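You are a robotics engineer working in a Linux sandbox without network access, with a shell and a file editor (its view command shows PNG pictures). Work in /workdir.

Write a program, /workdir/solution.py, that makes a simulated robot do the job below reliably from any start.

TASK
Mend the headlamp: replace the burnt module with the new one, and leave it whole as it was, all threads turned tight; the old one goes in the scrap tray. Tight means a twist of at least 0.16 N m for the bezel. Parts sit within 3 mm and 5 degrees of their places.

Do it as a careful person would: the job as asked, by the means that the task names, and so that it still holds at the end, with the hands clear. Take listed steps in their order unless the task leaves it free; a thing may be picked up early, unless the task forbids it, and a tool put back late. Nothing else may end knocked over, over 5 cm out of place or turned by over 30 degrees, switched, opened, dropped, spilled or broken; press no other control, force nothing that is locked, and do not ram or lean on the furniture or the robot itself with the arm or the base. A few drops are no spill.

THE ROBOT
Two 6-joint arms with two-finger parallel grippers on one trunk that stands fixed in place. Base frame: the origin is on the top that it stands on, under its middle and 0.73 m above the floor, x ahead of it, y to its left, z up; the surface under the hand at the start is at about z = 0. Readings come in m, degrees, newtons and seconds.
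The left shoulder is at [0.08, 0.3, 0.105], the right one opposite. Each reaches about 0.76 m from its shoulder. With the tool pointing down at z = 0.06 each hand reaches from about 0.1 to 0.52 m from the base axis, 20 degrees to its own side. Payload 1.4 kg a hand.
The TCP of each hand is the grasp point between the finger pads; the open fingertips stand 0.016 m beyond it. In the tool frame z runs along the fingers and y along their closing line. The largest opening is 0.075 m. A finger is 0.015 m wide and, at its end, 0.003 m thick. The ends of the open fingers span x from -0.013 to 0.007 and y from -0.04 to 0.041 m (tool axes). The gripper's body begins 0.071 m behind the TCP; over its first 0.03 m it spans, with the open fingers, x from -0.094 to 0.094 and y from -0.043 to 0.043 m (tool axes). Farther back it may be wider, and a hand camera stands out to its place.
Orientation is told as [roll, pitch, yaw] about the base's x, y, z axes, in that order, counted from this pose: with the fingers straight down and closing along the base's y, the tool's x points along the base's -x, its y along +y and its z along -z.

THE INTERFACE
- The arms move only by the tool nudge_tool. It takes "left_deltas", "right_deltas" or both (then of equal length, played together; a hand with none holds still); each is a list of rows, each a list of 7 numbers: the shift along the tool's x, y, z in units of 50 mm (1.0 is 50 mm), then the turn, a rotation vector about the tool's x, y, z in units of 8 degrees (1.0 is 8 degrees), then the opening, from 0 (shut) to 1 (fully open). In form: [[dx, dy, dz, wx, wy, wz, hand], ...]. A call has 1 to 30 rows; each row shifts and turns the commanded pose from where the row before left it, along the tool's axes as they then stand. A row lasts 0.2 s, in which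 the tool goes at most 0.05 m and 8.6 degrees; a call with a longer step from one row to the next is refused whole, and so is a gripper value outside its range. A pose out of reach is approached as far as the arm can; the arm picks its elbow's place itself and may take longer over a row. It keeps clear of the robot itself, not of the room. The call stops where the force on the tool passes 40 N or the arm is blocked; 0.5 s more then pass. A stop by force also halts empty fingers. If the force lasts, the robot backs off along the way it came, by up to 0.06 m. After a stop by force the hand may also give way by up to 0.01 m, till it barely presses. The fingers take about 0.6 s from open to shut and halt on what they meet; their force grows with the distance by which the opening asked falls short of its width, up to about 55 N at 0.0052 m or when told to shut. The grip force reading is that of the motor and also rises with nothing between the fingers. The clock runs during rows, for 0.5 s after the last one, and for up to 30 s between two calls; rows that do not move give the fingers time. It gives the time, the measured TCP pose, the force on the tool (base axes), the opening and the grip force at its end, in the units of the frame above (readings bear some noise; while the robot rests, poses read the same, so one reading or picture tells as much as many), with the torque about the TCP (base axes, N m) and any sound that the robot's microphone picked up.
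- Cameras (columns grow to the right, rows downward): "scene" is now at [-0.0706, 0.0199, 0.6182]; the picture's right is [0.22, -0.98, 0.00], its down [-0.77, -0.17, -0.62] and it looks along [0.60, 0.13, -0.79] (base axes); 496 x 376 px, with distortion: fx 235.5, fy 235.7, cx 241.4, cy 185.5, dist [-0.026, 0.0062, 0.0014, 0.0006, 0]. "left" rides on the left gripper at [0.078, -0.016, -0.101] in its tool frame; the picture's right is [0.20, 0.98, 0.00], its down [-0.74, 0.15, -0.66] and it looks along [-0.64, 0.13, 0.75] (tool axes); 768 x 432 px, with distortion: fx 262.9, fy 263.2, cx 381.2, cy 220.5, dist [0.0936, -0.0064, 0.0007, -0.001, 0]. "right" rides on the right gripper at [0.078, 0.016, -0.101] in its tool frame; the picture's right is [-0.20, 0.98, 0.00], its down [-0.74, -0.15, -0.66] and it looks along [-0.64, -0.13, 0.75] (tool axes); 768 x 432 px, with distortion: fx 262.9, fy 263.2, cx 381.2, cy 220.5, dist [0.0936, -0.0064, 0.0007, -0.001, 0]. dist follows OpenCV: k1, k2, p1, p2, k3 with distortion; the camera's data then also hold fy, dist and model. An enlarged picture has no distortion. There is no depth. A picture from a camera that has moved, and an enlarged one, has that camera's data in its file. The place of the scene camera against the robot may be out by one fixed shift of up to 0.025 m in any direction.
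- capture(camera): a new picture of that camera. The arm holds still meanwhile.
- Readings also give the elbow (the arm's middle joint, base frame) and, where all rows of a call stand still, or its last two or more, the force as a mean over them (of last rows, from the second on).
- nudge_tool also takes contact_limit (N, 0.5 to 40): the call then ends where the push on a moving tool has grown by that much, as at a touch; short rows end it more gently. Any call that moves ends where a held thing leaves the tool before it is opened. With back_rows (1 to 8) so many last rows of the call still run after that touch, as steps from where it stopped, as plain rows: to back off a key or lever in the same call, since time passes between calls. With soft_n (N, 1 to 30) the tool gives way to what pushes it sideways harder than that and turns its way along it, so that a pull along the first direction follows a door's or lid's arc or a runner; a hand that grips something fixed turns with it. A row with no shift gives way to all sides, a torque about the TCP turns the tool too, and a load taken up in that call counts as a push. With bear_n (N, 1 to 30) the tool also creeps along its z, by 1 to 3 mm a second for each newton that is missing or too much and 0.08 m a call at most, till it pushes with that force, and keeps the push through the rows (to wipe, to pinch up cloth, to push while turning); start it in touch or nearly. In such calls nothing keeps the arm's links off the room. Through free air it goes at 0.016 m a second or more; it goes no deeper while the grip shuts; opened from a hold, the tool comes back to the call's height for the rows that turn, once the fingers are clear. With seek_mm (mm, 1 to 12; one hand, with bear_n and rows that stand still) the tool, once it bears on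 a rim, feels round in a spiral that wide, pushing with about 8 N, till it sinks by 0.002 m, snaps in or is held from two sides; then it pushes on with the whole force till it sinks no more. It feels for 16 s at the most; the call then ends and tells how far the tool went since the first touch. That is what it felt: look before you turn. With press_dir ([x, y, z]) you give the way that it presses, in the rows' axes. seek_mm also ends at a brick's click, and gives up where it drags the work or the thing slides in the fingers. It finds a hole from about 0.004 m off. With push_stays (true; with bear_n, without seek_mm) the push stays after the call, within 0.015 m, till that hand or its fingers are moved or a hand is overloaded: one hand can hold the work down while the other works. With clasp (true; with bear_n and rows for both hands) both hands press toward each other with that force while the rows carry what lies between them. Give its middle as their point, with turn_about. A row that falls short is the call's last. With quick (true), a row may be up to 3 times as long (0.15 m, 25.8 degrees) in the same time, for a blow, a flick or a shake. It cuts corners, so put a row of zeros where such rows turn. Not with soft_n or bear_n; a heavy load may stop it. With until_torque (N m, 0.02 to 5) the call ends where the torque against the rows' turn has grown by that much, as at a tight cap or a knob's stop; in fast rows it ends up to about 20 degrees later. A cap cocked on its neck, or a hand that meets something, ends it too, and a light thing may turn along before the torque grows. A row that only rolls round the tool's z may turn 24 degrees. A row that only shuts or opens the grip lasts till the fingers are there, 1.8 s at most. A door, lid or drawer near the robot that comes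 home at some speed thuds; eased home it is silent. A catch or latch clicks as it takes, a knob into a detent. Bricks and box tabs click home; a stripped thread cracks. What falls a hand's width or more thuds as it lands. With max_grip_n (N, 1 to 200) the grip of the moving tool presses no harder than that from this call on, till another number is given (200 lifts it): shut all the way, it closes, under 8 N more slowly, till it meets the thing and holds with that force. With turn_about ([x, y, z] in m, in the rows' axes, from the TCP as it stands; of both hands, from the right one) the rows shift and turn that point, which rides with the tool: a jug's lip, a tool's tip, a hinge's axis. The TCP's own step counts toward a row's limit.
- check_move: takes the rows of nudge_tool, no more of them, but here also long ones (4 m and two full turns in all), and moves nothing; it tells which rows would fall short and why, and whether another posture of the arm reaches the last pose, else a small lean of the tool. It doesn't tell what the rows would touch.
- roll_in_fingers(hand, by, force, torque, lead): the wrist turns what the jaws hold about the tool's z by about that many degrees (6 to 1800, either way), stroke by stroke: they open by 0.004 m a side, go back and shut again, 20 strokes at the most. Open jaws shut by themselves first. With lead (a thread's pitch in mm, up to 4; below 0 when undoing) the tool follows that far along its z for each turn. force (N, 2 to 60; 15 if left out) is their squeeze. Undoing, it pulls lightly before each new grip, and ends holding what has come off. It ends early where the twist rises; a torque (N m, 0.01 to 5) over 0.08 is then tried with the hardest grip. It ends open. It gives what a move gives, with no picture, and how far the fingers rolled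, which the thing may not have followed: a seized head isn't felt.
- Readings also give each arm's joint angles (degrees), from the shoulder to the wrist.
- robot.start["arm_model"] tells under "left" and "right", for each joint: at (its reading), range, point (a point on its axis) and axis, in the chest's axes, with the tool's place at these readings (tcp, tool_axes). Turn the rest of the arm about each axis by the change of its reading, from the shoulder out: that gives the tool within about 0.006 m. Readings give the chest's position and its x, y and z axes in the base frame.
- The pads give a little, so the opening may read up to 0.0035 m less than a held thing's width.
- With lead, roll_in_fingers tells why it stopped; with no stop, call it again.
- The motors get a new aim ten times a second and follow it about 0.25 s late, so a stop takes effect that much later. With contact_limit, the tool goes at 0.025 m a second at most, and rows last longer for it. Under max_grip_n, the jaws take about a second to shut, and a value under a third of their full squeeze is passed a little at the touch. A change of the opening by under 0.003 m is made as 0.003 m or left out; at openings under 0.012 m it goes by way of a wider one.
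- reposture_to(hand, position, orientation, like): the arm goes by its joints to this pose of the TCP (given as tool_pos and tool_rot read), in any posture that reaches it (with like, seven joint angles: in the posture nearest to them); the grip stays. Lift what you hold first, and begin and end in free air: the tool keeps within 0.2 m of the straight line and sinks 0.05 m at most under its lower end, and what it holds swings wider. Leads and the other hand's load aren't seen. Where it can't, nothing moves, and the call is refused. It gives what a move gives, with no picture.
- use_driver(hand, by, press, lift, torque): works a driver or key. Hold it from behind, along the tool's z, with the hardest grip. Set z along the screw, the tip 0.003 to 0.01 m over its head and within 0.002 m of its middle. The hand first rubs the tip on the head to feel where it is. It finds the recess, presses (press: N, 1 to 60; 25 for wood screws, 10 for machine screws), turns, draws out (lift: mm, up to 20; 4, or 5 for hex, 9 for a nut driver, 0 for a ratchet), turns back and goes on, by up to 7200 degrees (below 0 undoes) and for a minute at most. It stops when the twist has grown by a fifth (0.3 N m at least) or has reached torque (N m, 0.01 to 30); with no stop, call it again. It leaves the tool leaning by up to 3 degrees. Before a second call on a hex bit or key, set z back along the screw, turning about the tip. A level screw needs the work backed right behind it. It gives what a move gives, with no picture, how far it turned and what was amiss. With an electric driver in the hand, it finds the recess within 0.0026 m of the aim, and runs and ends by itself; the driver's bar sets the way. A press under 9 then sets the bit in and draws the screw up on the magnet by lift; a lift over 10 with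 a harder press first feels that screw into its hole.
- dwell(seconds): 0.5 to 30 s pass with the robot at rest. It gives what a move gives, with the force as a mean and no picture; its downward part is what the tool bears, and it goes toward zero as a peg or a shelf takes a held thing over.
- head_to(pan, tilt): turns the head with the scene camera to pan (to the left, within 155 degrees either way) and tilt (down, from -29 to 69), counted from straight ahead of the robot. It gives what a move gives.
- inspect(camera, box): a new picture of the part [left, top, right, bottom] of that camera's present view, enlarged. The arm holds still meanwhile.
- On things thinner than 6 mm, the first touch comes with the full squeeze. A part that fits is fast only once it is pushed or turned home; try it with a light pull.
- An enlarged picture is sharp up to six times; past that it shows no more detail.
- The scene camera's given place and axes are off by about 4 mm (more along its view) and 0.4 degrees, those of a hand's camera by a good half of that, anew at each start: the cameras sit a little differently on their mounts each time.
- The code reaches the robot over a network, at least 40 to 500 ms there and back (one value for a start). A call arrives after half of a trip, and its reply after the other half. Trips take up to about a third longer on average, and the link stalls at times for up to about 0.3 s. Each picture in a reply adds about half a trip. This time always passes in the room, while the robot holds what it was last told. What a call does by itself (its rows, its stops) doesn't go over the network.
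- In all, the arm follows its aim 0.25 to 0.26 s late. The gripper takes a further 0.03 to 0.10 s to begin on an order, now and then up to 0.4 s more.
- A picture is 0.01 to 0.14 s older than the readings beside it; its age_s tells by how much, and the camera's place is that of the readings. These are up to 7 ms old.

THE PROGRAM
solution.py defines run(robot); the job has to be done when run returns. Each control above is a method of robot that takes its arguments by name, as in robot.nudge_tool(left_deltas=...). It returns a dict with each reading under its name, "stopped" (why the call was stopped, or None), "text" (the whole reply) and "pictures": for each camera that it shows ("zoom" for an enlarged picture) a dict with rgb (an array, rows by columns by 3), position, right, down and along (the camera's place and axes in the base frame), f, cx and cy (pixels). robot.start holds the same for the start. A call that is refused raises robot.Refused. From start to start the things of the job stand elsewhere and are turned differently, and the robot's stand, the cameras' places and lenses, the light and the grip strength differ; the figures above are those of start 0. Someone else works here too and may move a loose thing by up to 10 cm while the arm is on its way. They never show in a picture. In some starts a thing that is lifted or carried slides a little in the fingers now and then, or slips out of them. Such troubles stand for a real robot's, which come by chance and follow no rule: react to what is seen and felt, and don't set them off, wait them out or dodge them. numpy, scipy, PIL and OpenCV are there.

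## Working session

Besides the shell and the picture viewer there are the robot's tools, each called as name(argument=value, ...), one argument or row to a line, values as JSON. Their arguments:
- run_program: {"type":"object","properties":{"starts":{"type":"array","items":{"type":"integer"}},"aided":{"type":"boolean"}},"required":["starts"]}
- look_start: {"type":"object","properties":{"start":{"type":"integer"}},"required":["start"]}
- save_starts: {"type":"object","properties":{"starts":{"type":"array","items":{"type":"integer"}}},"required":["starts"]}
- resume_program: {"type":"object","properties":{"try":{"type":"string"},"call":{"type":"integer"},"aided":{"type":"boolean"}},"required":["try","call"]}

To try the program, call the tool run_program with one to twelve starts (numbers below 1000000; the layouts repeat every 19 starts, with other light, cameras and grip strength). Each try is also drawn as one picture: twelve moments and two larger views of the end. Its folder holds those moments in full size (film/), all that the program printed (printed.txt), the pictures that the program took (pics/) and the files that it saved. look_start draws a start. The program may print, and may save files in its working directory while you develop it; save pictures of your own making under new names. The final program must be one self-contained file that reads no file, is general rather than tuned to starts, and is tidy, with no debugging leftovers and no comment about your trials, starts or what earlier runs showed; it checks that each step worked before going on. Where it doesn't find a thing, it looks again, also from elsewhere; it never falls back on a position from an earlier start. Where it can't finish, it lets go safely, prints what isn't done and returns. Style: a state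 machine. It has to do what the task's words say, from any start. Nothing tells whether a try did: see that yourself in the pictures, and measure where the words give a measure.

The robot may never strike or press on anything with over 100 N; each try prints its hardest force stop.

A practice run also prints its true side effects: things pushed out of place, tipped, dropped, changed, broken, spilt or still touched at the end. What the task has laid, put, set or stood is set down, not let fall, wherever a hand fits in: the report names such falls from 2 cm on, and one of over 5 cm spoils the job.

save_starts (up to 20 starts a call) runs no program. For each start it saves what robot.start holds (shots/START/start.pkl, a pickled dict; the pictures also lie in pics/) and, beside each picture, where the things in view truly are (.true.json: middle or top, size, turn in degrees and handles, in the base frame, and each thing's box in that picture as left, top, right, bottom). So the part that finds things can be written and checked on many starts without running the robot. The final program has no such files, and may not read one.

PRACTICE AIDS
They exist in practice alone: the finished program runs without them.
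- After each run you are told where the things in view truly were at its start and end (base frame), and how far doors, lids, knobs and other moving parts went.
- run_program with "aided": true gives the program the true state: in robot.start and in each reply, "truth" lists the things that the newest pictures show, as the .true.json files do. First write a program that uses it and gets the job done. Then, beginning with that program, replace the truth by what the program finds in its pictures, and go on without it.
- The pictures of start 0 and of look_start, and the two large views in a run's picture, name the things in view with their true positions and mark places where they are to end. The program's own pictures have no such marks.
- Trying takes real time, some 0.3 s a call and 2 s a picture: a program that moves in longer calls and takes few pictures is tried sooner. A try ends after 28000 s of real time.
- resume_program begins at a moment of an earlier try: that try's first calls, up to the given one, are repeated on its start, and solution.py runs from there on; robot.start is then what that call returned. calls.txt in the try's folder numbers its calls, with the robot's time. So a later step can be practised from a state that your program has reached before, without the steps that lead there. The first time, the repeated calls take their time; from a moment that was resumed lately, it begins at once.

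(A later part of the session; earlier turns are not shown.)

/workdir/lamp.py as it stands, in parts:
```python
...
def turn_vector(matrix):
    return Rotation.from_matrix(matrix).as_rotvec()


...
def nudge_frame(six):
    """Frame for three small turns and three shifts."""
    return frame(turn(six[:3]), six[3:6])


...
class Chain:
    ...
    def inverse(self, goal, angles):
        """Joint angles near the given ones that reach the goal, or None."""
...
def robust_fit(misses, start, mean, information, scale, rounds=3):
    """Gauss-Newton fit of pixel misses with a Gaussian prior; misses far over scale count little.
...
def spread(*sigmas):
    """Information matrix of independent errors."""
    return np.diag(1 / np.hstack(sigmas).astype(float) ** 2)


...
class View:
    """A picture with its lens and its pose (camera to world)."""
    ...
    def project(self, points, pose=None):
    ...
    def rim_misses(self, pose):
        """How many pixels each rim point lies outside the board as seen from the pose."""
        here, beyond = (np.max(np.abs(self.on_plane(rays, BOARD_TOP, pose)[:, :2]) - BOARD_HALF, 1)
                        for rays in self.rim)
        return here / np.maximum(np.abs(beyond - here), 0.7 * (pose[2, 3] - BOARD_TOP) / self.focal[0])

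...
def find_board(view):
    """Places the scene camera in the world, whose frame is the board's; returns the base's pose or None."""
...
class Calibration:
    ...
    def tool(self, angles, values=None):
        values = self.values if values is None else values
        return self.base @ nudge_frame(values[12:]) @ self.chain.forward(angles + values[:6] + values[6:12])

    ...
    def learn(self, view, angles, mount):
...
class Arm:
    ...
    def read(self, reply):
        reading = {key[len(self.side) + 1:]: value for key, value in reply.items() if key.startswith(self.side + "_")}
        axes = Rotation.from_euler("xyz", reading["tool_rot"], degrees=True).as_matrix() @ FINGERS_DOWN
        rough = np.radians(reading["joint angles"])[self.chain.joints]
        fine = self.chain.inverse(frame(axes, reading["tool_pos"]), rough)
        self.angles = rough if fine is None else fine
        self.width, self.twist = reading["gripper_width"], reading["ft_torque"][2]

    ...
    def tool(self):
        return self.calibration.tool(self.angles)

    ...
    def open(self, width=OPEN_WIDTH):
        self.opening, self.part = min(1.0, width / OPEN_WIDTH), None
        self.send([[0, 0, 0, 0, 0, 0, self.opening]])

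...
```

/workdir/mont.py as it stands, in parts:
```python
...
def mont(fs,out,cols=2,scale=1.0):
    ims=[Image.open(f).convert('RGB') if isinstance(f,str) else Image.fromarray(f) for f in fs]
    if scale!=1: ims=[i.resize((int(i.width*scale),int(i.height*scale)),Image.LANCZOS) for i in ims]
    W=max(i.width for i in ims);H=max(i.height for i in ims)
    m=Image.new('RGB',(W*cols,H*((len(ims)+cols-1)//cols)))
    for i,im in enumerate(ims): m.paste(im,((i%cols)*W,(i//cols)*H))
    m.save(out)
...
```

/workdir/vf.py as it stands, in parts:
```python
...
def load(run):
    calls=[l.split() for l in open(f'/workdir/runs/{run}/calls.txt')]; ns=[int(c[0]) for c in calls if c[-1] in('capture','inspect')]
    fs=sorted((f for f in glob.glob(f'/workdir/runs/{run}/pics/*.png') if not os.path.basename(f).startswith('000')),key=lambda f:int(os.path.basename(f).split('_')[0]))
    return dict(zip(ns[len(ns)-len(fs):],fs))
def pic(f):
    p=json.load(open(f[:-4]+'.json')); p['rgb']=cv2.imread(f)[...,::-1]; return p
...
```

```bash
cd /workdir; awk '/===== FIT_NEW/{f=1} f' runs/021_start2/dbg.txt | cut -c1-150 | awk '!(/fit /&&$0==p){print} {p=$0}' | head -150
```

```text
[171 258s] ===== FIT_NEW
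[171 258s] PLAN new module right lean 0 [0, 0]
[172 262s] move l foot [306.7 382.4 150.6] tilt 0.1 spin 0 err [-0.8 -1.1  0.6] F [-1.4, 0.1, -1.5] tw 0.0 w 0.0402
[173 265s] move r foot [ 426.0 -174.3   66.2] tilt 0.3 spin 0 err [-0.6  0.1  2.1] F [-5.8, -1.9, -1.9] tw 0.0 w 0.0745
[174 267s] open r foot [ 426.6 -173.8   65.8] tilt 0.2 spin 0 err [0.1 0.6 1.7] F [3.6, 0.6, 1.6] tw 0.04 w 0.0515 0.1
[175 267s]   look True jump [2.6 2.2 2.0] dq [ 0.1  0.3 -0.1  2.1  0.7  2.5]
[176 267s]     fit new module [ 425.2 -172.1   11.1] tilt [-0.3  0.1] sup [0.88, 0.81, 0.8] share 0.96
[176 267s]     fit new module [ 423.6 -171.2   11.5] tilt [-0.0 -0.0] sup [0.88, 0.81, 0.8] share 0.16
[176 267s]     fit new module [ 425.2 -172.1   11.1] tilt [-0.3  0.1] sup [0.88, 0.81, 0.8] share 0.96
[177 268s] move r foot [ 423.7 -173.0   66.4] tilt 0.5 spin 0 err [-1.1 -1.0 -1.6] F [5.3, 1.3, 0.8] tw -0.05 w 0.0515
[178 270s] move r foot [ 426.2 -173.1   12.7] tilt 0.3 spin 0 err [ 1.1 -1.2  1.3] F [1.2, 0.3, 1.7] tw -0.04 w 0.0515
[179 273s] shake r foot [ 424.3 -173.4   12.5] tilt 0.2 spin 0 err [-0.7 -1.4  0.5] F [-0.6, -0.3, 0.5] tw -0.01 w 0.0515
[180 273s]   look True jump [-0.0 -0.1 -0.1] dq [ 0.0  0.3 -0.1  2.1  0.6  2.5]
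[181 273s]     fit new module [ 424.6 -172.0   12.2] tilt [-0.3  0.1] sup [0.9, 0.82, 0.82] share 0.99
[182 276s] shake r foot [ 425.8 -172.5   11.8] tilt 0.2 spin 0 err [ 1.0 -0.6 -0.2] F [1.0, 0.0, 0.6] tw 0.01 w 0.0515
[183 276s]   look True jump [-0.2  0.1 -0.2] dq [ 0.0  0.3 -0.1  2.1  0.6  2.5]
[184 276s]     fit new module [ 424.7 -172.0   12.1] tilt [-0.3  0.1] sup [0.9, 0.83, 0.82] share 1.00
[185 280s]       TRUTH new module [ 424.0 -173.0   12.0] tilt 0 yaw -56.0
[185 280s] close r foot [ 424.6 -172.8   11.0] tilt 0.2 spin 0 err [ 0.2 -1.0 -0.8] F [-0.7, -0.1, 0.0] tw -0.03 w 0.0226 14.0
[186 282s]       TRUTH new module [ 423.0 -173.0   68.0] tilt 0 yaw -56.0
[186 282s] move r foot [ 423.5 -173.1   67.3] tilt 0.2 spin 0 err [-1.2 -1.1 -1.3] F [-4.4, -1.3, -1.3] tw 0.05 w 0.0226
[187 282s]   look True jump [0.7 0.4 0.7] dq [ 0.0  0.3 -0.1  2.0  0.5  2.6]
[188 282s]     fit new module [ 424.1 -173.0   68.9] tilt [-0.4  0.2] sup [0.87, 0.81, 0.79] share 1.00
[189 285s]       TRUTH new module [318.0  -3.0  67.0] tilt 1 yaw -26.0
[189 285s] move r foot [319.2  -1.0  69.1] tilt 0.1 spin 0 err [-1.9  0.1  0.4] F [-3.3, -4.1, -2.3] tw 0.02 w 0.0226
[190 286s]       TRUTH new module [318.0  -3.0  55.0] tilt 1 yaw -26.0
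[190 286s] move r foot [319.9  -0.5  57.2] tilt 0.1 spin 0 err [-1.2  0.5  0.2] F [2.5, 3.5, 1.2] tw 0.04 w 0.0226
[191 289s]       TRUTH new module [318.0  -4.0  55.0] tilt 1 yaw -26.0
[191 289s] shake r foot [320.0  -2.6  56.7] tilt 0.3 spin 0 err [-1.1 -1.5 -0.3] F [-2.1, -1.5, -1.7] tw 0.04 w 0.0226
[192 289s]   look True jump [-1.2 -0.7 -1.9] dq [ 0.1  0.5 -0.1  2.0  0.5  2.6]
[193 289s]     fit new module [318.6  -3.6  55.1] tilt [0.4 0.6] sup [0.89, 0.81, 0.81] share 0.95
[193 289s]     fit new module [317.2  -2.7  54.3] tilt [ 5.0 -1.2] sup [0.89, 0.81, 0.81] share 0.51
[193 289s]     fit neck [320.2   0.1  42.9] tilt [-0.3  0.1] sup [0.84, 0.78, 0.78] share 0.96
[193 289s]     fit neck [324.3   1.0  42.9] tilt [-0.0 -0.0] sup [0.84, 0.78, 0.78] share 0.22
[193 289s]     fit neck [320.2   0.1  42.9] tilt [-0.3  0.1] sup [0.84, 0.78, 0.78] share 0.96
[194 292s]       TRUTH new module [320.0  -2.0  56.0] tilt 1 yaw -26.0
[194 292s] shake r foot [320.5  -0.9  56.6] tilt 0.2 spin 0 err [ 0.3 -0.9 -0.4] F [-0.2, 0.6, -0.3] tw -0.02 w 0.0226
[195 292s]   look True jump [-0.2 -0.7 -0.0] dq [ 0.2  0.5 -0.1  2.1  0.5  2.7]
[196 292s]     fit new module [320.2  -1.8  56.7] tilt [0.1 0.5] sup [0.88, 0.8, 0.78] share 0.89
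[196 292s]     fit new module [320.2  -1.8  56.7] tilt [0.1 0.5] sup [0.88, 0.8, 0.78] share 0.92
[196 292s]     fit neck [320.1   0.1  43.0] tilt [-0.3  0.0] sup [0.86, 0.79, 0.77] share 0.98
[196 292s]     fit neck [324.3   3.5  40.8] tilt [-0.1 -0.1] sup [0.86, 0.79, 0.77] share 0.56
[197 295s]       TRUTH new module [321.0  -1.0  56.0] tilt 0 yaw -26.0
[197 295s] shake r foot [320.6   0.2  56.4] tilt 0.1 spin 0 err [ 0.4  0.1 -0.6] F [2.0, 1.1, 0.2] tw -0.03 w 0.0226
[198 295s]   look True jump [ 0.3 -0.0 -0.4] dq [ 0.2  0.6 -0.1  2.1  0.5  2.8]
[199 295s]     fit new module [320.9   0.1  56.1] tilt [-0.1 -0.0] sup [0.88, 0.81, 0.75] share 0.91
[199 295s]     fit neck [320.0   0.3  43.1] tilt [-0.3  0.0] sup [0.86, 0.76, 0.75] share 0.96
[199 295s]     fit neck [324.2   3.6  40.8] tilt [-0.1 -0.1] sup [0.86, 0.76, 0.75] share 0.52
[199 295s]     fit neck [320.0   0.3  43.1] tilt [-0.3  0.0] sup [0.86, 0.76, 0.75] share 0.96
[200 297s]       TRUTH new module [320.0  -1.0  43.0] tilt 0 yaw -26.0
[200 297s] move r foot [320.3   0.6  42.9] tilt 0.2 spin 0 err [0.2 0.3 1.9] F [2.7, 3.5, 4.3] tw 0.0 w 0.0226
[201 297s]   look True jump [ 0.3 -0.5  0.2] dq [ 0.2  0.6 -0.1  2.1  0.5  2.8]
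[202 297s]     fit new module [320.9   0.4  42.8] tilt [-0.5 -0.4] sup [0.87, 0.77, 0.75] share 0.75
[202 297s]     fit new module [320.7   0.5  42.8] tilt [ 0.1 -0.9] sup [0.87, 0.77, 0.75] share 0.70
[202 297s]     fit new module [320.9   0.4  42.8] tilt [-0.5 -0.4] sup [0.87, 0.77, 0.75] share 0.75
[203 299s] open r foot [319.8  -0.9  40.1] tilt 0.4 spin 0 err [-0.8 -0.9 -0.8] F [0.2, 1.3, 0.4] tw 0.03 w 0.041 0.0
[204 300s] move r foot [320.1  -2.3  67.4] tilt 0.3 spin 0 err [ 0.2 -1.4  1.9] F [-3.2, -2.3, -1.9] tw -0.03 w 0.041
[205 300s]   look True jump [-0.0  0.9  0.2] dq [ 0.2  0.6 -0.1  2.1  0.5  2.7]
[206 300s]     fit new module [320.9  -0.5  42.8] tilt [-0.2 -0.0] sup [0.88, 0.81, 0.79] share 0.81
[206 300s]     fit new module [319.6   0.9  42.2] tilt [ 0.1 -0.1] sup [0.88, 0.81, 0.79] share 0.16
[206 300s]     fit new module [320.9  -0.5  42.8] tilt [-0.2 -0.1] sup [0.88, 0.81, 0.79] share 0.81
[206 300s] ===== FIT_OPTICS
[206 300s] PLAN reflector and lens left lean 10 [0, 0]
[207 305s] move r foot [ 300.6 -397.1  148.8] tilt 0.2 spin 0 err [-0.7 -0.6 -1.2] F [0.3, 0.5, -0.7] tw -0.03 w 0.041
[208 308s] move l foot [244.4  20.3  68.1] tilt 0.3 spin 0 err [-0.4 -0.3  0.2] F [-1.0, -0.3, -0.8] tw 0.01 w 0.0402
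[209 310s] open l foot [244.9  18.5  68.3] tilt 0.1 spin 0 err [ 0.0 -2.0  0.3] F [-1.0, 1.9, -0.8] tw -0.01 w 0.0632 0.1
[210 310s]   look True jump [ 1.0  1.6 -0.4] dq [-0.6  0.2 -0.4 -2.4 -1.0 -1.1]
[211 310s]     fit reflector and lens [247.0  18.8  11.1] tilt [-0.2 -0.1] sup [0.81, 0.78, 0.73] share 0.22
[211 310s]     fit reflector and lens [244.8  20.5  12.4] tilt [ 0.3 -0.4] sup [0.81, 0.78, 0.73] share 0.83
[211 310s]     fit reflector and lens [247.0  18.8  10.9] tilt [-0.1 -0.2] sup [0.81, 0.78, 0.73] share 0.22
[212 311s] move l foot [245.0  19.5  67.9] tilt 0.2 spin 0 err [ 0.3 -1.0  0.1] F [-0.5, 2.6, -1.2] tw -0.02 w 0.0632
[213 313s] move l foot [244.5  21.3  13.6] tilt 0.1 spin 0 err [-0.3  0.8  1.2] F [0.2, -1.0, 0.9] tw 0.01 w 0.0632
[214 316s] shake l foot [244.6  20.1  12.7] tilt 0.1 spin 0 err [-0.2 -0.3  0.7] F [-0.5, 1.0, -1.5] tw -0.02 w 0.0632
[215 316s]   look True jump [ 0.4  0.1 -0.0] dq [-0.6  0.2 -0.4 -2.4 -1.0 -1.1]
[216 316s]     fit reflector and lens [244.7  20.5  12.5] tilt [ 0.2 -0.3] sup [0.82, 0.73, 0.72] share 0.84
[216 316s]     fit reflector and lens [247.2  18.6  11.0] tilt [ 0.5 -0.6] sup [0.82, 0.73, 0.72] share 0.38
[216 316s]     fit reflector and lens [247.3  18.5  10.9] tilt [ 0.4 -0.6] sup [0.82, 0.73, 0.72] share 0.36
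[217 319s]       TRUTH lens [245.0  21.0  29.0] tilt 0 yaw -97.0
[217 319s] close l foot [245.1  20.2  12.6] tilt 0.1 spin 0 err [-0.1 -0.3  0.8] F [0.2, 0.0, 0.2] tw 0.02 w 0.0343 13.1
[218 321s]       TRUTH reflector [244.0  22.0  67.0] tilt 0 yaw -97.0
[218 321s]       TRUTH lens [245.0  22.0  84.0] tilt 0 yaw -97.0
[218 321s] move l foot [244.6  21.5  68.1] tilt 0.2 spin 0 err [-0.1  1.1 -0.9] F [-0.1, 0.3, -1.2] tw -0.01 w 0.0339
[219 321s]   look True jump [-0.3  0.2  0.0] dq [-0.6  0.3 -0.4 -2.4 -0.9 -1.1]
[220 321s]     fit reflector and lens [244.2  22.6  68.3] tilt [ 0.2 -0.7] sup [0.85, 0.8, 0.74] share 0.81
[220 321s]     fit reflector and lens [244.2  22.6  68.3] tilt [ 0.2 -0.7] sup [0.85, 0.8, 0.74] share 0.80
[221 323s]       TRUTH reflector [318.0  -2.0  69.0] tilt 0 yaw -90.0
[221 323s]       TRUTH lens [318.0  -2.0  86.0] tilt 0 yaw -90.0
[221 323s] move l foot [319.1   0.1  69.4] tilt 0.1 spin 0 err [-0.9 -0.2  0.4] F [-4.3, 3.9, -1.8] tw 0.03 w 0.0339
[222 324s]       TRUTH reflector [318.0  -1.0  70.0] tilt 0 yaw -90.0
[222 324s]       TRUTH lens [318.0  -1.0  87.0] tilt 0 yaw -90.0
[222 324s] move l foot [319.1   0.7  71.9] tilt 0.2 spin 0 err [-0.9  0.3  1.9] F [-0.1, -0.2, -0.8] tw 0.01 w 0.0339
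[223 326s]       TRUTH reflector [319.0  -2.0  69.0] tilt 0 yaw -90.0
[223 326s]       TRUTH lens [319.0  -2.0  86.0] tilt 0 yaw -90.0
[223 326s] shake l foot [319.4  -0.1  69.7] tilt 0.1 spin 0 err [-0.7 -0.4 -0.3] F [-0.5, 0.7, -0.3] tw 0.01 w 0.0339
[224 326s]   look True jump [-0.8 -0.9  0.2] dq [-0.6  0.3 -0.4 -2.4 -0.9 -1.1]
[225 326s]     fit reflector and lens [318.5  -1.1  69.8] tilt [-0.1  0.2] sup [0.79, 0.75, 0.74] share 0.83
[225 326s]     fit reflector and lens [318.4  -0.7  70.0] tilt [ 0.0 -2.5] sup [0.79, 0.75, 0.74] share 0.55
[225 326s]     fit reflector and lens [318.5  -1.1  69.8] tilt [-0.1  0.2] sup [0.79, 0.75, 0.74] share 0.83
[225 326s]     fit neck [320.2   0.1  43.0] tilt [-0.2  0.1] sup [0.84, 0.75, 0.72] share 1.00
[226 330s]       TRUTH reflector [318.0   0.0  68.0] tilt 0 yaw -90.0
[226 330s]       TRUTH lens [319.0   0.0  85.0] tilt 0 yaw -89.0
[226 330s] shake l foot [318.1   0.6  69.0] tilt 0.4 spin 0 err [-2.0  0.3 -1.0] F [-1.3, 2.2, -1.2] tw -0.01 w 0.0339
[227 330s]   look True jump [ 0.1  0.2 -0.2] dq [-0.6  0.3 -0.4 -2.4 -1.0 -1.1]
[228 330s]       TRUTH reflector [319.0   0.0  68.0] tilt 0 yaw -90.0
[228 330s]     fit reflector and lens [318.3   0.8  68.8] tilt [ 0.3 -0.4] sup [0.78, 0.71, 0.7] share 0.80
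[228 330s]     fit reflector and lens [319.9  -1.9  66.9] tilt [-1.6 -1.5] sup [0.78, 0.71, 0.7] share 0.20
[228 330s]     fit reflector and lens [318.3   0.8  68.8] tilt [ 0.3 -0.4] sup [0.78, 0.71, 0.7] share 0.80
[228 330s]     fit neck [320.1   0.1  43.2] tilt [-0.2 -0.0] sup [0.79, 0.76, 0.71] share 0.96
[228 330s]     fit neck [320.1   0.0  43.2] tilt [-0.2 -0.0] sup [0.79, 0.76, 0.71] share 0.96
[228 330s]     fit neck [320.1   0.1  43.2] tilt [-0.2 -0.0] sup [0.79, 0.76, 0.71] share 0.96
[229 333s]       TRUTH reflector [319.0   0.0  69.0] tilt 0 yaw -90.0
[229 333s]       TRUTH lens [320.0  -1.0  86.0] tilt 0 yaw -89.0
[229 333s] shake l foot [319.5   0.7  69.6] tilt 0.3 spin 0 err [-0.5  0.6 -0.4] F [0.5, -0.7, -0.5] tw -0.05 w 0.0339
[230 333s]   look True jump [-0.3 -0.1  0.1] dq [-0.6  0.3 -0.4 -2.4 -1.0 -1.1]
[231 333s]     fit reflector and lens [319.2   0.5  69.7] tilt [ 0.3 -0.1] sup [0.78, 0.7, 0.68] share 0.84
[231 333s]     fit reflector and lens [320.2  -0.7  68.8] tilt [-1.8 -2.8] sup [0.78, 0.7, 0.68] share 0.29
[231 333s]     fit reflector and lens [319.2   0.5  69.7] tilt [ 0.3 -0.1] sup [0.78, 0.7, 0.68] share 0.85
[231 333s]     fit neck [320.2   0.3  43.2] tilt [-0.2  0.1] sup [0.82, 0.79, 0.72] share 0.99
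[232 336s]       TRUTH reflector [320.0   0.0  69.0] tilt 0 yaw -89.0
[232 336s]       TRUTH lens [320.0   0.0  86.0] tilt 0 yaw -89.0
[232 336s] shake l foot [319.8   0.8  69.7] tilt 0.1 spin 0 err [-0.4  0.5 -0.3] F [1.0, -1.9, -0.1] tw -0.04 w 0.0339
[233 336s]   look True jump [-0.1 -0.1 -0.0] dq [-0.6  0.3 -0.4 -2.4 -1.0 -1.2]
[234 336s]     fit reflector and lens [319.7   0.7  69.8] tilt [ 0.0 -0.0] sup [0.79, 0.7, 0.69] share 0.81
[234 336s]     fit reflector and lens [320.4  -0.1  69.2] tilt [-2.2 -3.2] sup [0.79, 0.7, 0.69] share 0.30
[234 336s]     fit reflector and lens [319.7   0.7  69.8] tilt [ 0.0 -0.0] sup [0.79, 0.7, 0.69] share 0.81
[234 336s]     fit neck [320.2   0.3  43.2] tilt [-0.2  0.1] sup [0.81, 0.77, 0.74] share 0.97
[235 339s]       TRUTH reflector [320.0  -1.0  55.0] tilt 0 yaw -89.0
[235 339s]       TRUTH lens [321.0  -1.0  72.0] tilt 0 yaw -89.0
[235 339s] move l foot [320.2  -0.2  55.8] tilt 0.2 spin 0 err [-0.1 -0.5  2.8] F [0.9, -1.4, 3.9] tw -0.01 w 0.0339
[236 339s]   look True jump [0.2 0.2 0.3] dq [-0.6  0.2 -0.4 -2.4 -1.0 -1.2]
[237 339s]     fit reflector and lens [320.5  -0.1  55.9] tilt [-0.1  0.1] sup [0.79, 0.74, 0.69] share 0.80
[237 339s]     fit reflector and lens [320.5  -0.1  55.9] tilt [-0.1  0.1] sup [0.79, 0.74, 0.69] share 0.79
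[238 340s] open l foot [320.8   0.0  54.3] tilt 0.3 spin 0 err [ 0.1 -0.3  1.1] F [1.2, -0.9, 1.5] tw 0.0 w 0.0511 0.2
[239 342s] move l foot [321.0  -0.4  95.1] tilt 0.2 spin 0 err [ 0.2 -0.3  1.1] F [-2.8, 2.4, -2.6] tw -0.02 w 0.0511
[240 342s]   look True jump [ 0.0 -0.3 -0.1] dq [-0.6  0.2 -0.4 -2.4 -1.0 -1.2]
[241 342s]     fit reflector and lens [320.7  -0.3  55.5] tilt [ 0.3 -0.4] sup [0.83, 0.73, 0.71] share 0.90
[241 342s] ===== FIT_BEZEL
[241 342s] PLAN bezel left lean 10 [0, 0]
[242 344s] move l foot [245.2 118.5  88.7] tilt 0.8 spin 0 err [ 0.7 -1.5  1.7] F [1.7, -0.6, 0.3] tw -0.02 w 0.0511
[243 345s] open l foot [245.8 119.6  88.4] tilt 0.8 spin 0 err [ 1.4 -0.5  1.4] F [1.0, -1.1, 1.2] tw -0.02 w 0.0749 0.0
[244 345s]   look True jump [-0.4 -0.6  0.6] dq [-0.6  0.2 -0.4 -2.4 -1.0 -1.2]
[245 345s]     fit bezel [244.1 120.3  11.4] tilt [ 0.0 -0.0] sup [0.75, 0.64, 0.61] share 0.77
[246 347s] move l foot [243.9 120.7  88.9] tilt 0.3 spin 0 err [-0.4  0.5 -0.1] F [-2.3, 0.6, -0.7] tw 0.0 w 0.0749
[247 349s] move l foot [244.2 120.5  11.5] tilt 0.3 spin 0 err [-0.0  0.4  0.1] F [-1.1, -0.2, 0.2] tw 0.02 w 0.0749
[248 352s] shake l foot [244.5 119.6  12.3] tilt 0.3 spin 0 err [ 0.3 -0.6  0.3] F [0.3, -0.5, -0.4] tw 0.0 w 0.0749
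[249 352s]   look True jump [ 0.2  0.2 -0.3] dq [-0.6  0.2 -0.5 -2.4 -1.0 -1.2]
[250 352s]     fit bezel [243.9 120.1  12.3] tilt [-0.0 -0.1] sup [0.74, 0.68, 0.61] share 0.81
[250 352s]     fit bezel [243.9 120.1  12.3] tilt [-0.1 -0.1] sup [0.74, 0.68, 0.61] share 0.82
[250 352s]     fit bezel [243.9 120.1  12.3] tilt [-0.1 -0.1] sup [0.74, 0.68, 0.61] share 0.81
[251 355s]       TRUTH bezel [245.0 121.0  12.0] tilt 0 yaw 34.0
```

```bash
cd /workdir; cat > sh.sh <<'E'
#!/bin/bash
# sh.sh RUN FROM_STEP [TO_STEP]: compact log, best fit only
python3 - "$@" <<'P'
import sys,re
run,a=sys.argv[1:3]; b=sys.argv[3] if len(sys.argv)>3 else '@@@'
L=open(f'/workdir/runs/{run}/dbg.txt').read().split('\n'); on=False; out=[]
for l in L:
    n=int(l[1:].split()[0]) if l.startswith('[') else -1
    if (a.isdigit() and n>=int(a)) or '===== '+a in l: on=True
    if on and ((b.isdigit() and n>int(b)) or '===== '+b in l): break
    if not on: continue
    l=re.sub(r' dq \[.*','',l); l=re.sub(r' sup \[.*?\]','',l); l=re.sub(r' +',' ',l)
    if 'look True' in l: continue
    if ' fit ' in l and out and out[-1].split('[')[1]==l.split('[')[1]:
        if float(l.split()[-1])>float(out[-1].split()[-1]): out[-1]=l
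        continue
    out.append(l)
print('\n'.join(out))
P
E
chmod +x sh.sh; ./sh.sh 021_start2 252 | cut -c1-130 | grep -v "TRUTH \(lens\|refl\)" | awk '!/move r/ || NR%3==0' | head -60;  ./sh.sh 021_start2 372 | cut -c1-130
```

```text
[252 358s] TRUTH bezel [244.0 122.0 94.0] tilt 0 yaw 34.0
[252 358s] move l foot [243.4 120.3 94.5] tilt 0.1 spin 0 err [-0.5 0.2 -0.5] F [-0.8, 1.3, -3.0] tw -0.05 w 0.0456
[253 358s] TRUTH bezel [244.0 122.0 95.0] tilt 0 yaw 34.0
[254 358s] fit bezel [243.7 121.9 95.1] tilt [ 0.2 -0.3] share 0.89
[255 360s] TRUTH bezel [320.0 1.0 94.0] tilt 0 yaw 30.0
[255 360s] move l foot [320.0 0.8 94.8] tilt 0.1 spin 0 err [-0.2 0.6 -0.2] F [-2.9, 4.6, -2.0] tw -0.03 w 0.0456
[256 360s] TRUTH bezel [321.0 1.0 92.0] tilt 0 yaw 30.0
[256 360s] move l foot [321.1 0.7 93.2] tilt 0.4 spin 0 err [0.8 0.6 0.2] F [2.6, -3.4, 1.1] tw 0.05 w 0.0456
[257 363s] TRUTH bezel [320.0 1.0 89.0] tilt 1 yaw 30.0
[257 363s] shake l foot [320.4 0.8 91.1] tilt 0.1 spin 0 err [ 0.2 0.5 -1.9] F [1.4, -1.4, 0.9] tw -0.01 w 0.0456
[259 363s] fit bezel [320.5 1.3 90.0] tilt [ 0.3 -0.3] share 0.80
[259 363s] fit neck's foot [320.2 0.5 43.4] tilt [0.0 0.0] share 0.93
[260 368s] TRUTH new module [320.0 1.0 43.0] tilt 0 yaw -27.0
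[260 368s] TRUTH bezel [320.0 0.0 47.0] tilt 0 yaw 30.0
[260 368s] move l foot [320.0 0.0 47.6] tilt 0.1 spin 0 err [-0.1 -0.4 1.6] F [2.3, -3.7, 4.0] tw 0.04 w 0.0456
[262 368s] fit bezel [321.1 -0.3 47.5] tilt [-0.5 0.7] share 0.67
[263 369s] TRUTH bezel [320.0 0.0 48.0] tilt 0 yaw 30.0
[263 369s] open l foot [321.1 -0.2 47.4] tilt 0.8 spin 0 err [-0.1 -0.3 1.5] F [0.6, -1.4, 1.5] tw 0.02 w 0.0636 0.1
[264 370s] move l foot [320.5 0.2 97.5] tilt 0.3 spin 0 err [-0.6 0.4 1.0] F [-1.3, 2.1, -2.0] tw 0.03 w 0.0636
[266 370s] fit bezel [320.6 -0.2 47.2] tilt [-0.4 0.6] share 0.59
[266 370s] ===== TIGHTEN
[267 375s] move l foot [306.1 383.6 150.0] tilt 0.0 spin 0 err [-1.4 0.1 0.0] F [-2.8, -0.6, -2.6] tw 0.04 w 0.0636
[270 383s] open r foot [320.3 -0.4 96.3] tilt 0.2 spin -100 err [-0.2 -0.2 0.5] F [-0.9, -2.4, -1.4] tw -0.01 w 0.0749 0.0
[272 383s] fit bezel [319.0 1.0 46.9] tilt [0.2 0.0] share 0.57
[274 387s] move r foot [318.0 1.1 47.5] tilt 0.2 spin -100 err [-1.0 0.1 0.7] F [-0.1, 0.2, -0.1] tw 0.03 w 0.0749
[276 390s] shake r foot [318.5 0.4 47.1] tilt 0.1 spin -100 err [-0.5 -0.5 0.2] F [0.3, 0.9, -0.1] tw 0.01 w 0.0749
[278 390s] fit bezel [319.3 0.9 47.4] tilt [ 0.1 -0.1] share 0.57
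[279 394s] shake r foot [318.7 -0.0 48.0] tilt 0.2 spin -100 err [-0.5 -0.8 0.6] F [-0.6, -0.3, -0.6] tw -0.02 w 0.0749
[281 394s] fit bezel [319.4 0.8 47.5] tilt [ 0.1 -0.1] share 0.60
[282 396s] TRUTH new module [320.0 0.0 43.0] tilt 0 yaw -27.0
[282 396s] close r foot [318.3 0.6 48.1] tilt 0.1 spin -100 err [-0.5 -0.7 0.6] F [-1.6, -1.3, -0.4] tw 0.0 w 0.0456 20.8
[283 398s] TRUTH bezel [320.0 0.0 47.0] tilt 0 yaw 10.0
[283 398s] move r foot [318.7 0.6 47.8] tilt 0.2 spin -80 err [-0.6 -0.2 0.4] F [-3.4, -3.9, -0.1] tw 0.07 w 0.0456
[286 402s] move r foot [319.8 1.0 47.5] tilt 0.2 spin -20 err [0.3 0.1 0.4] F [-2.8, -2.2, 0.0] tw 0.07 w 0.0456
[287 404s] TRUTH new module [320.0 1.0 43.0] tilt 0 yaw -28.0
[288 405s] move r foot [320.9 0.6 48.0] tilt 0.4 spin 20 err [ 1.3 -0.2 1.0] F [3.3, 3.5, 2.0] tw 0.1 w 0.0456
[291 409s] move r foot [320.6 -0.6 47.1] tilt 0.2 spin 80 err [ 1.1 -1.3 0.4] F [2.2, 2.1, 1.0] tw 0.07 w 0.0456
[293 411s] TRUTH burnt module [417.0 186.0 16.0] tilt 0 yaw -57.0
[293 411s] open r foot [319.9 0.3 46.6] tilt 0.4 spin 100 err [ 0.3 -0.4 -0.0] F [2.4, 1.3, 1.6] tw 0.01 w 0.0745 0.1
[296 422s] shake r foot [320.9 1.0 47.3] tilt 0.2 spin -100 err [ 1.4 0.2 -0.2] F [1.0, 1.7, 0.1] tw 0.02 w 0.0745
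[298 422s] fit bezel [318.8 1.0 46.4] tilt [ 0.1 -0.1] share 0.60
[299 425s] shake r foot [319.5 1.0 45.4] tilt 0.1 spin -100 err [ 0.7 0.0 -1.0] F [0.1, 0.1, 0.0] tw 0.0 w 0.0745
[301 425s] fit bezel [318.8 0.8 46.5] tilt [ 0.1 -0.1] share 0.58
[302 427s] close r foot [319.1 0.5 45.7] tilt 0.1 spin -100 err [ 0.2 -0.3 -0.9] F [1.1, 1.0, -0.9] tw 0.02 w 0.046 20.6
[305 432s] TRUTH bezel [320.0 0.0 46.0] tilt 0 yaw 130.0
[307 434s] TRUTH new module [319.0 1.0 43.0] tilt 1 yaw -28.0
[307 434s] TRUTH bezel [319.0 0.0 46.0] tilt 1 yaw 90.0
[307 434s] TRUTH headlamp body [319.0 0.0 12.0] tilt 1 yaw -91.0
[307 434s] move r foot [319.4 -0.9 45.6] tilt 0.6 spin 0 err [ 0.6 -1.4 -0.5] F [-1.7, -3.3, 0.3] tw 0.09 w 0.046
[310 438s] move r foot [318.3 0.2 45.5] tilt 0.1 spin 60 err [-0.4 -0.5 -0.3] F [3.0, 2.0, 0.9] tw 0.09 w 0.046
[311 440s] TRUTH new module [320.0 1.0 43.0] tilt 0 yaw -28.0
[311 440s] TRUTH bezel [320.0 0.0 46.0] tilt 0 yaw 10.0
[311 440s] TRUTH headlamp body [319.0 0.0 12.0] tilt 0 yaw -91.0
[313 442s] open r foot [318.9 0.7 44.2] tilt 0.3 spin 100 err [ 0.0 -0.0 -1.5] F [2.4, 2.7, 0.5] tw 0.01 w 0.0749 0.1
[316 452s] shake r foot [318.1 0.8 46.0] tilt 0.2 spin -100 err [-0.7 0.1 -0.5] F [0.2, 0.6, -0.4] tw -0.04 w 0.0749
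[318 452s] fit bezel [318.8 1.1 45.6] tilt [ 0.1 -0.1] share 0.60
[319 455s] close r foot [318.3 1.0 46.0] tilt 0.2 spin -100 err [-0.4 0.0 -0.4] F [-0.2, 0.9, -0.2] tw -0.01 w 0.046 20.4
[321 458s] move r foot [319.3 0.8 45.9] tilt 0.2 spin -60 err [ 0.5 -0.2 0.5] F [-2.0, -3.2, 0.5] tw 0.06 w 0.046
[323 460s] TRUTH new module [320.0 1.0 43.0] tilt 1 yaw -27.0
[323 460s] TRUTH bezel [320.0 0.0 46.0] tilt 1 yaw -89.0
[372 539s] fit bezel [318.6 1.2 43.0] tilt [ 0.2 -0.1] share 0.61
[373 542s] shake r foot [319.1 2.3 42.1] tilt 0.2 spin -100 err [ 0.4 1.1 -0.8] F [0.7, 2.0, 0.2] tw -0.04 w 0.0749
[375 542s] fit bezel [318.4 1.2 42.9] tilt [ 0.2 -0.1] share 0.60
[376 545s] close r foot [318.6 1.1 42.4] tilt 0.2 spin -100 err [-0.1 0.1 -0.7] F [1.0, 0.3, -0.3] tw 0.0 w 0.046 20.0
[377 546s] move r foot [318.9 0.1 41.8] tilt 0.4 spin -80 err [ 0.6 -1.0 -0.9] F [-1.9, -3.9, -0.7] tw 0.08 w 0.046
[378 547s] move r foot [318.5 0.3 41.8] tilt 0.5 spin -60 err [-0.0 -0.6 -0.9] F [-1.6, -5.4, -0.3] tw 0.08 w 0.046
[379 549s] TRUTH new module [319.0 1.0 43.0] tilt 1 yaw -28.0
[379 549s] TRUTH lens [319.0 1.0 72.0] tilt 1 yaw -90.0
[379 549s] TRUTH bezel [319.0 0.0 43.0] tilt 1 yaw 52.0
[379 549s] TRUTH headlamp body [319.0 0.0 12.0] tilt 1 yaw -91.0
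[379 549s] move r foot [318.7 0.1 42.0] tilt 0.5 spin -40 err [ 0.1 -0.9 -0.6] F [-2.0, -6.8, 0.0] tw 0.12 w 0.046
[380 550s] TRUTH new module [320.0 1.0 43.0] tilt 0 yaw -28.0
[380 550s] TRUTH lens [320.0 1.0 72.0] tilt 0 yaw -90.0
[380 550s] TRUTH bezel [320.0 0.0 43.0] tilt 0 yaw 37.0
[380 550s] TRUTH headlamp body [319.0 0.0 12.0] tilt 0 yaw -91.0
[380 550s] move r foot [319.9 -0.0 41.8] tilt 0.5 spin -20 err [ 1.4 -1.0 -0.8] F [-2.4, -3.8, -0.4] tw 0.31 w 0.0456
[381 551s] TRUTH lens [319.0 1.0 72.0] tilt 0 yaw -90.0
[381 551s] move r foot [320.4 0.7 42.2] tilt 0.5 spin -18 err [ 1.7 -0.4 -0.3] F [1.6, 0.8, 1.0] tw 0.32 w 0.0456
[382 552s] TRUTH lens [320.0 1.0 72.0] tilt 0 yaw -90.0
[382 552s] move r foot [320.3 0.2 42.1] tilt 0.7 spin -16 err [ 1.6 -0.7 -0.4] F [-0.9, -0.6, 0.1] tw 0.31 w 0.0456
[383 552s] TRUTH new module [319.0 1.0 43.0] tilt 0 yaw -28.0
[383 552s] TRUTH lens [319.0 1.0 72.0] tilt 0 yaw -90.0
[383 552s] TRUTH bezel [320.0 0.0 43.0] tilt 1 yaw 31.0
[383 552s] move r foot [320.3 0.4 42.1] tilt 0.6 spin -14 err [ 1.7 -0.5 -0.4] F [0.6, 0.1, 1.6] tw 0.32 w 0.0456
[384 553s] TRUTH new module [319.0 1.0 43.0] tilt 1 yaw -28.0
[384 553s] TRUTH lens [319.0 1.0 72.0] tilt 1 yaw -90.0
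[384 553s] TRUTH headlamp body [319.0 0.0 12.0] tilt 1 yaw -91.0
[384 553s] move r foot [320.4 0.4 42.1] tilt 0.6 spin -12 err [ 1.7 -0.5 -0.4] F [0.2, -0.7, 1.5] tw 0.35 w 0.0456
[385 554s] TRUTH new module [320.0 1.0 43.0] tilt 0 yaw -28.0
[385 554s] TRUTH lens [319.0 1.0 72.0] tilt 0 yaw -90.0
[385 554s] TRUTH bezel [320.0 0.0 43.0] tilt 0 yaw 28.0
[385 554s] TRUTH headlamp body [319.0 0.0 12.0] tilt 0 yaw -91.0
[385 554s] move r foot [320.2 0.1 41.9] tilt 0.5 spin -10 err [ 1.5 -0.9 -0.6] F [-0.6, -1.7, -0.1] tw 0.52 w 0.0456
[386 555s] TRUTH lens [320.0 1.0 72.0] tilt 0 yaw -90.0
[386 555s] open r foot [318.2 1.2 42.8] tilt 0.4 spin -10 err [-0.3 0.2 0.3] F [0.8, 1.5, -0.6] tw 0.02 w 0.0745 0.1
[387 557s] move r foot [320.0 3.2 93.4] tilt 0.8 spin -10 err [1.4 1.8 2.0] F [-3.6, -3.3, -2.7] tw 0.0 w 0.0745
[388 561s] move r foot [ 300.6 -396.5 148.5] tilt 0.4 spin 0 err [-0.7 -0.1 -1.5] F [-2.8, 2.0, -1.7] tw 0.02 w 0.0745
[388 561s] END real 978
```

```bash
cd /workdir; cat > t_rim.py <<'E'
from vf import *
run=sys.argv[1]; files=load(run); ims=[]
for n in map(int,sys.argv[2:]):
    v=View(pic(files[n])); im=v.rgb.astype(np.uint8).copy(); im[v.board]=im[v.board]*.6+np.array([0,100,0])
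    for p in v.project(v.rim[0],np.eye(4)): cv2.circle(im,tuple(p.round().astype(int)),1,(255,0,0),-1)
    ims.append(im)
mont(ims,'pics/m.png',2)
E
python3 t_rim.py 021_start6 152 155 158 164
```

```text
(no output)
```

View /workdir/pics/m.png

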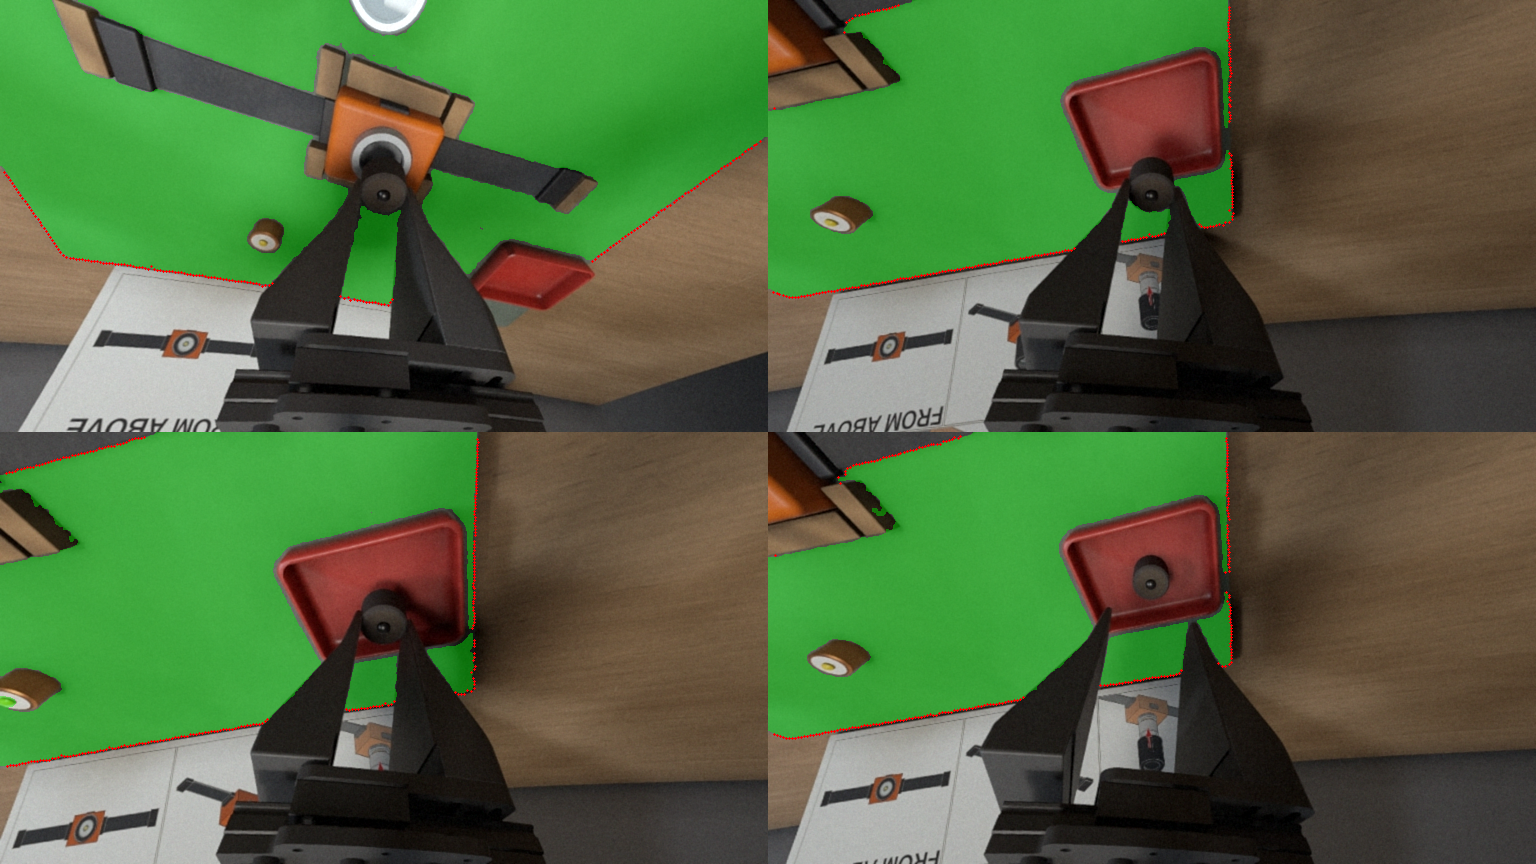

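```bash
cd /workdir; cat > t_rep.py <<'E'
"""replay calibration: t_rep.py RUN side"""
from vf import *
import re
np.set_printoptions(suppress=True,linewidth=200,precision=2,floatmode='fixed')
def looks(run,side):
    n0=int(run.split('start')[1]); files=load(run)
    S=pickle.load(open(f'shots/{n0}/start.pkl','rb')) if os.path.exists(f'shots/{n0}/start.pkl') else None
    sc=View(S['pictures']['scene']); base=find_board(sc); a=Arm(type('R',(),dict(start=S)),side,base)
    L=[]
    for n,f in files.items():
        if f.endswith(side+'.png'):
            v=View(pic(f)); T=v.told@np.linalg.inv(a.told_mount)
            p=T[:3,3]; sh=a.chain.points[0]; b=np.arctan2(p[1]-sh[1],p[0]-sh[0]); spin=(b-np.arctan2(-T[1,0],-T[0,0])+np.pi)%(2*np.pi)-np.pi
            q=a.chain.inverse(T,np.r_[b,a.chain.home[1:5],spin]); L.append((n,v,q))
    return a,L
if __name__=='__main__':
    a,L=looks(sys.argv[1],sys.argv[2]); print('mount',1000*(np.linalg.inv(a.told_mount)@a.mount)[:3,3],np.degrees(turn_vector((np.linalg.inv(a.told_mount)@a.mount)[:3,:3])))
    for n,v,q in L:
        c=a.calibration; mean,cov=c.values.copy(),c.covariance.copy()
        mean[6:12]=cov[6:12]=cov[:,6:12]=0; cov+=np.diag(np.r_[[c.DRIFT]*6,c.PLAY,np.zeros(6)]**2); I=np.linalg.inv(cov); x=mean
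        for s in (40,15,5,1.5,.5): x,tot,miss=robust_fit(lambda x:v.rim_misses(c.tool(q,x)@a.mount),x,mean,I,s)
        before=c.tool(q); ok=c.learn(v,q,a.mount)
        P=c.tool(q,x)@a.mount
        y,_,m2=robust_fit(lambda y:v.rim_misses(P@nudge_frame(y)),np.zeros(6),np.zeros(6),spread([.03]*3,[.02]*3),.5,8)
        print(n,ok,len(miss),f'in {np.mean(abs(miss)<1):.2f} med {np.median(abs(miss)):.2f} chi {(x-mean)@I@(x-mean):.1f} | free in {np.mean(abs(m2)<1):.2f} med {np.median(abs(m2)):.2f}',np.degrees(y[:3]),y[3:]*1000,'jump',(c.tool(q,x)-before)[:3,3]*1000)
E
python3 t_rep.py 021_start6 left; python3 t_rep.py 021_start6 right | head -12
```

```text
mount [-0.67 -0.69  1.92] [-0.01  0.04  0.15]
5 True 235 in 0.97 med 0.22 chi 1.8 | free in 0.97 med 0.22 [0.14 0.05 0.03] [-0.50  1.00 -0.68] jump [-4.14  9.63 -3.70]
7 True 215 in 0.83 med 0.34 chi 8.4 | free in 0.94 med 0.21 [0.24 0.08 0.03] [-0.37 -0.57 -0.57] jump [-0.70  1.48 -0.48]
9 True 247 in 0.96 med 0.26 chi 6.4 | free in 0.96 med 0.24 [-0.02  0.02  0.07] [-0.15 -0.10 -0.04] jump [-1.40  0.30  0.23]
140 True 172 in 0.91 med 0.20 chi 3.5 | free in 0.93 med 0.22 [0.00 0.05 0.05] [-0.78  0.25  0.21] jump [ 4.11  3.37 -0.86]
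145 True 156 in 0.92 med 0.27 chi 1.2 | free in 0.94 med 0.24 [ 0.02 -0.06  0.17] [-0.49  0.76  0.84] jump [-0.28 -0.11 -0.47]
148 True 156 in 0.93 med 0.25 chi 1.0 | free in 0.96 med 0.22 [-0.01 -0.02  0.13] [-0.57  0.47  0.61] jump [-0.41 -0.35 -0.15]
152 True 173 in 0.95 med 0.20 chi 0.9 | free in 0.95 med 0.19 [-0.04 -0.00  0.00] [ 0.02 -0.22 -0.08] jump [-0.62 -0.77  0.52]
155 False 206 in 0.00 med 7.54 chi 0.0 | free in 0.56 med 0.50 [-0.27  0.25 -0.42] [-2.15  4.74 -0.02] jump [ 0.33  0.79 -0.07]
158 False 234 in 0.29 med 8.11 chi 6.0 | free in 0.74 med 0.38 [-0.21 -0.18 -0.40] [ 0.64  4.76 -0.94] jump [ 0.48 -2.95  0.08]
164 True 229 in 0.67 med 0.57 chi 20.5 | free in 0.75 med 0.42 [-0.07 -0.23  0.02] [ 0.58 -0.09  0.66] jump [ 2.98 -3.05  2.28]
mount [-0.46  1.02 -1.58] [-0.04 -0.03 -0.01]
13 True 220 in 0.99 med 0.15 chi 0.6 | free in 0.99 med 0.16 [-0.01 -0.04 -0.03] [0.33 0.06 0.31] jump [-3.85 -3.79  0.97]
15 True 223 in 0.96 med 0.14 chi 2.0 | free in 0.96 med 0.14 [-0.03  0.02 -0.03] [-0.08 -0.20  0.00] jump [-1.13  0.84  0.13]
17 True 283 in 0.97 med 0.13 chi 1.7 | free in 0.97 med 0.12 [ 0.00 -0.04 -0.01] [ 0.31  0.07 -0.04] jump [ 0.89 -0.78  0.02]
21 True 114 in 0.76 med 0.33 chi 0.1 | free in 0.79 med 0.26 [-0.15 -0.02  0.07] [-0.06  0.25  1.65] jump [-0.68  0.34 -0.13]
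27 True 213 in 0.94 med 0.14 chi 3.8 | free in 0.94 med 0.13 [-0.02 -0.09 -0.15] [ 0.90 -0.01 -0.47] jump [ 1.18 -1.04 -0.94]
30 True 212 in 0.95 med 0.14 chi 1.6 | free in 0.96 med 0.12 [-0.01 -0.07 -0.11] [ 0.60  0.10 -0.24] jump [-0.55  0.14  0.13]
39 True 217 in 0.94 med 0.15 chi 0.6 | free in 0.94 med 0.14 [-0.00 -0.02 -0.05] [ 0.22  0.02 -0.11] jump [-0.05  0.25 -0.13]
48 True 216 in 0.94 med 0.13 chi 0.6 | free in 0.95 med 0.14 [-0.01 -0.05 -0.08] [ 0.54 -0.13 -0.35] jump [-0.13  0.14  0.09]
51 True 219 in 0.94 med 0.13 chi 0.7 | free in 0.94 med 0.13 [ 0.00 -0.03 -0.04] [ 0.25 -0.00 -0.13] jump [-0.35  0.05 -0.23]
60 True 219 in 0.94 med 0.13 chi 0.3 | free in 0.95 med 0.14 [-0.00 -0.02 -0.04] [ 0.26 -0.05 -0.17] jump [0.44 0.07 0.35]
69 True 218 in 0.95 med 0.14 chi 0.2 | free in 0.95 med 0.13 [ 0.01 -0.04 -0.05] [ 0.40 -0.01 -0.21] jump [-0.14  0.12 -0.13]
```

```bash
cd /workdir; cat > t_rep2.py <<'E'
from t_rep import *
import copy
if not os.path.exists('looks.pkl') or 'new' in sys.argv:
    D={}
    for run in [r for r in sorted(os.listdir('runs')) if r[:3]>='021']:
        for side in ('left','right'):
            try: a,L=looks(run,side)
            except Exception as e: print(run,side,e); continue
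            if a.mount is None: continue
            LL=[]
            for n,v,q in L:
                v.rim; w=View.__new__(View); w.__dict__.update(rim=v.rim,focal=v.focal,pose=v.pose); LL.append((n,w,q))
            D[run,side]=(a.calibration,a.mount,LL)
    pickle.dump(D,open('looks.pkl','wb'))
D=pickle.load(open('looks.pkl','rb'))
for k,p in ((0,0),(0,1),(.003,1),(.008,1),(.015,1)):
    chis=[];big=[];fails=[];ins=[]
    for key,(c,mount,L) in D.items():
        c=copy.deepcopy(c); last=None
        for n,v,q in L:
            mean,cov=c.values.copy(),c.covariance.copy()
            d=0 if last is None else np.linalg.norm((q-last)[:5]); last=q
            mean[6:12]=cov[6:12]=cov[:,6:12]=0; cov+=np.diag(np.r_[[c.DRIFT+k*d]*6,c.PLAY,np.zeros(6)]**2); I=np.linalg.inv(cov); x=mean
            for s in (40,15,5,1.5,.5): x,tot,miss=robust_fit(lambda x:v.rim_misses(c.tool(q,x)@mount),x,mean,I*(.5/s)**p,s)
            chi=(x-mean)@I@(x-mean); f=np.mean(abs(miss)<1); ins.append(f)
            if f<.5 or chi>60: fails.append((key,n,round(f,2),round(chi))); continue
            (big if d>.3 else chis).append(chi); c.values,c.covariance=x,np.linalg.inv(tot)
    print(k,p,'small',np.percentile(chis,[50,90,100]),'big',np.percentile(big,[50,90,100]),'in',np.percentile(ins,[0,5,50]),fails)
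E
python3 t_rep2.py
```

```text
0 0 small [ 0.90  2.75 20.47] big [ 2.71  6.41 15.18] in [0.00 0.85 0.96] [(('021_start6', 'left'), 155, np.float64(0.0), 0), (('021_start6', 'left'), 158, np.float64(0.29), 6)]
0 1 small [ 0.87  2.98 12.45] big [ 2.86  6.39 29.86] in [0.73 0.87 0.96] []
0.003 1 small [0.54 2.40 9.58] big [ 1.37  4.62 14.48] in [0.73 0.87 0.97] []
0.008 1 small [0.36 1.89 5.50] big [0.66 2.43 5.29] in [0.73 0.87 0.96] []
0.015 1 small [0.29 1.59 6.53] big [0.34 1.24 2.32] in [0.73 0.87 0.96] []
```

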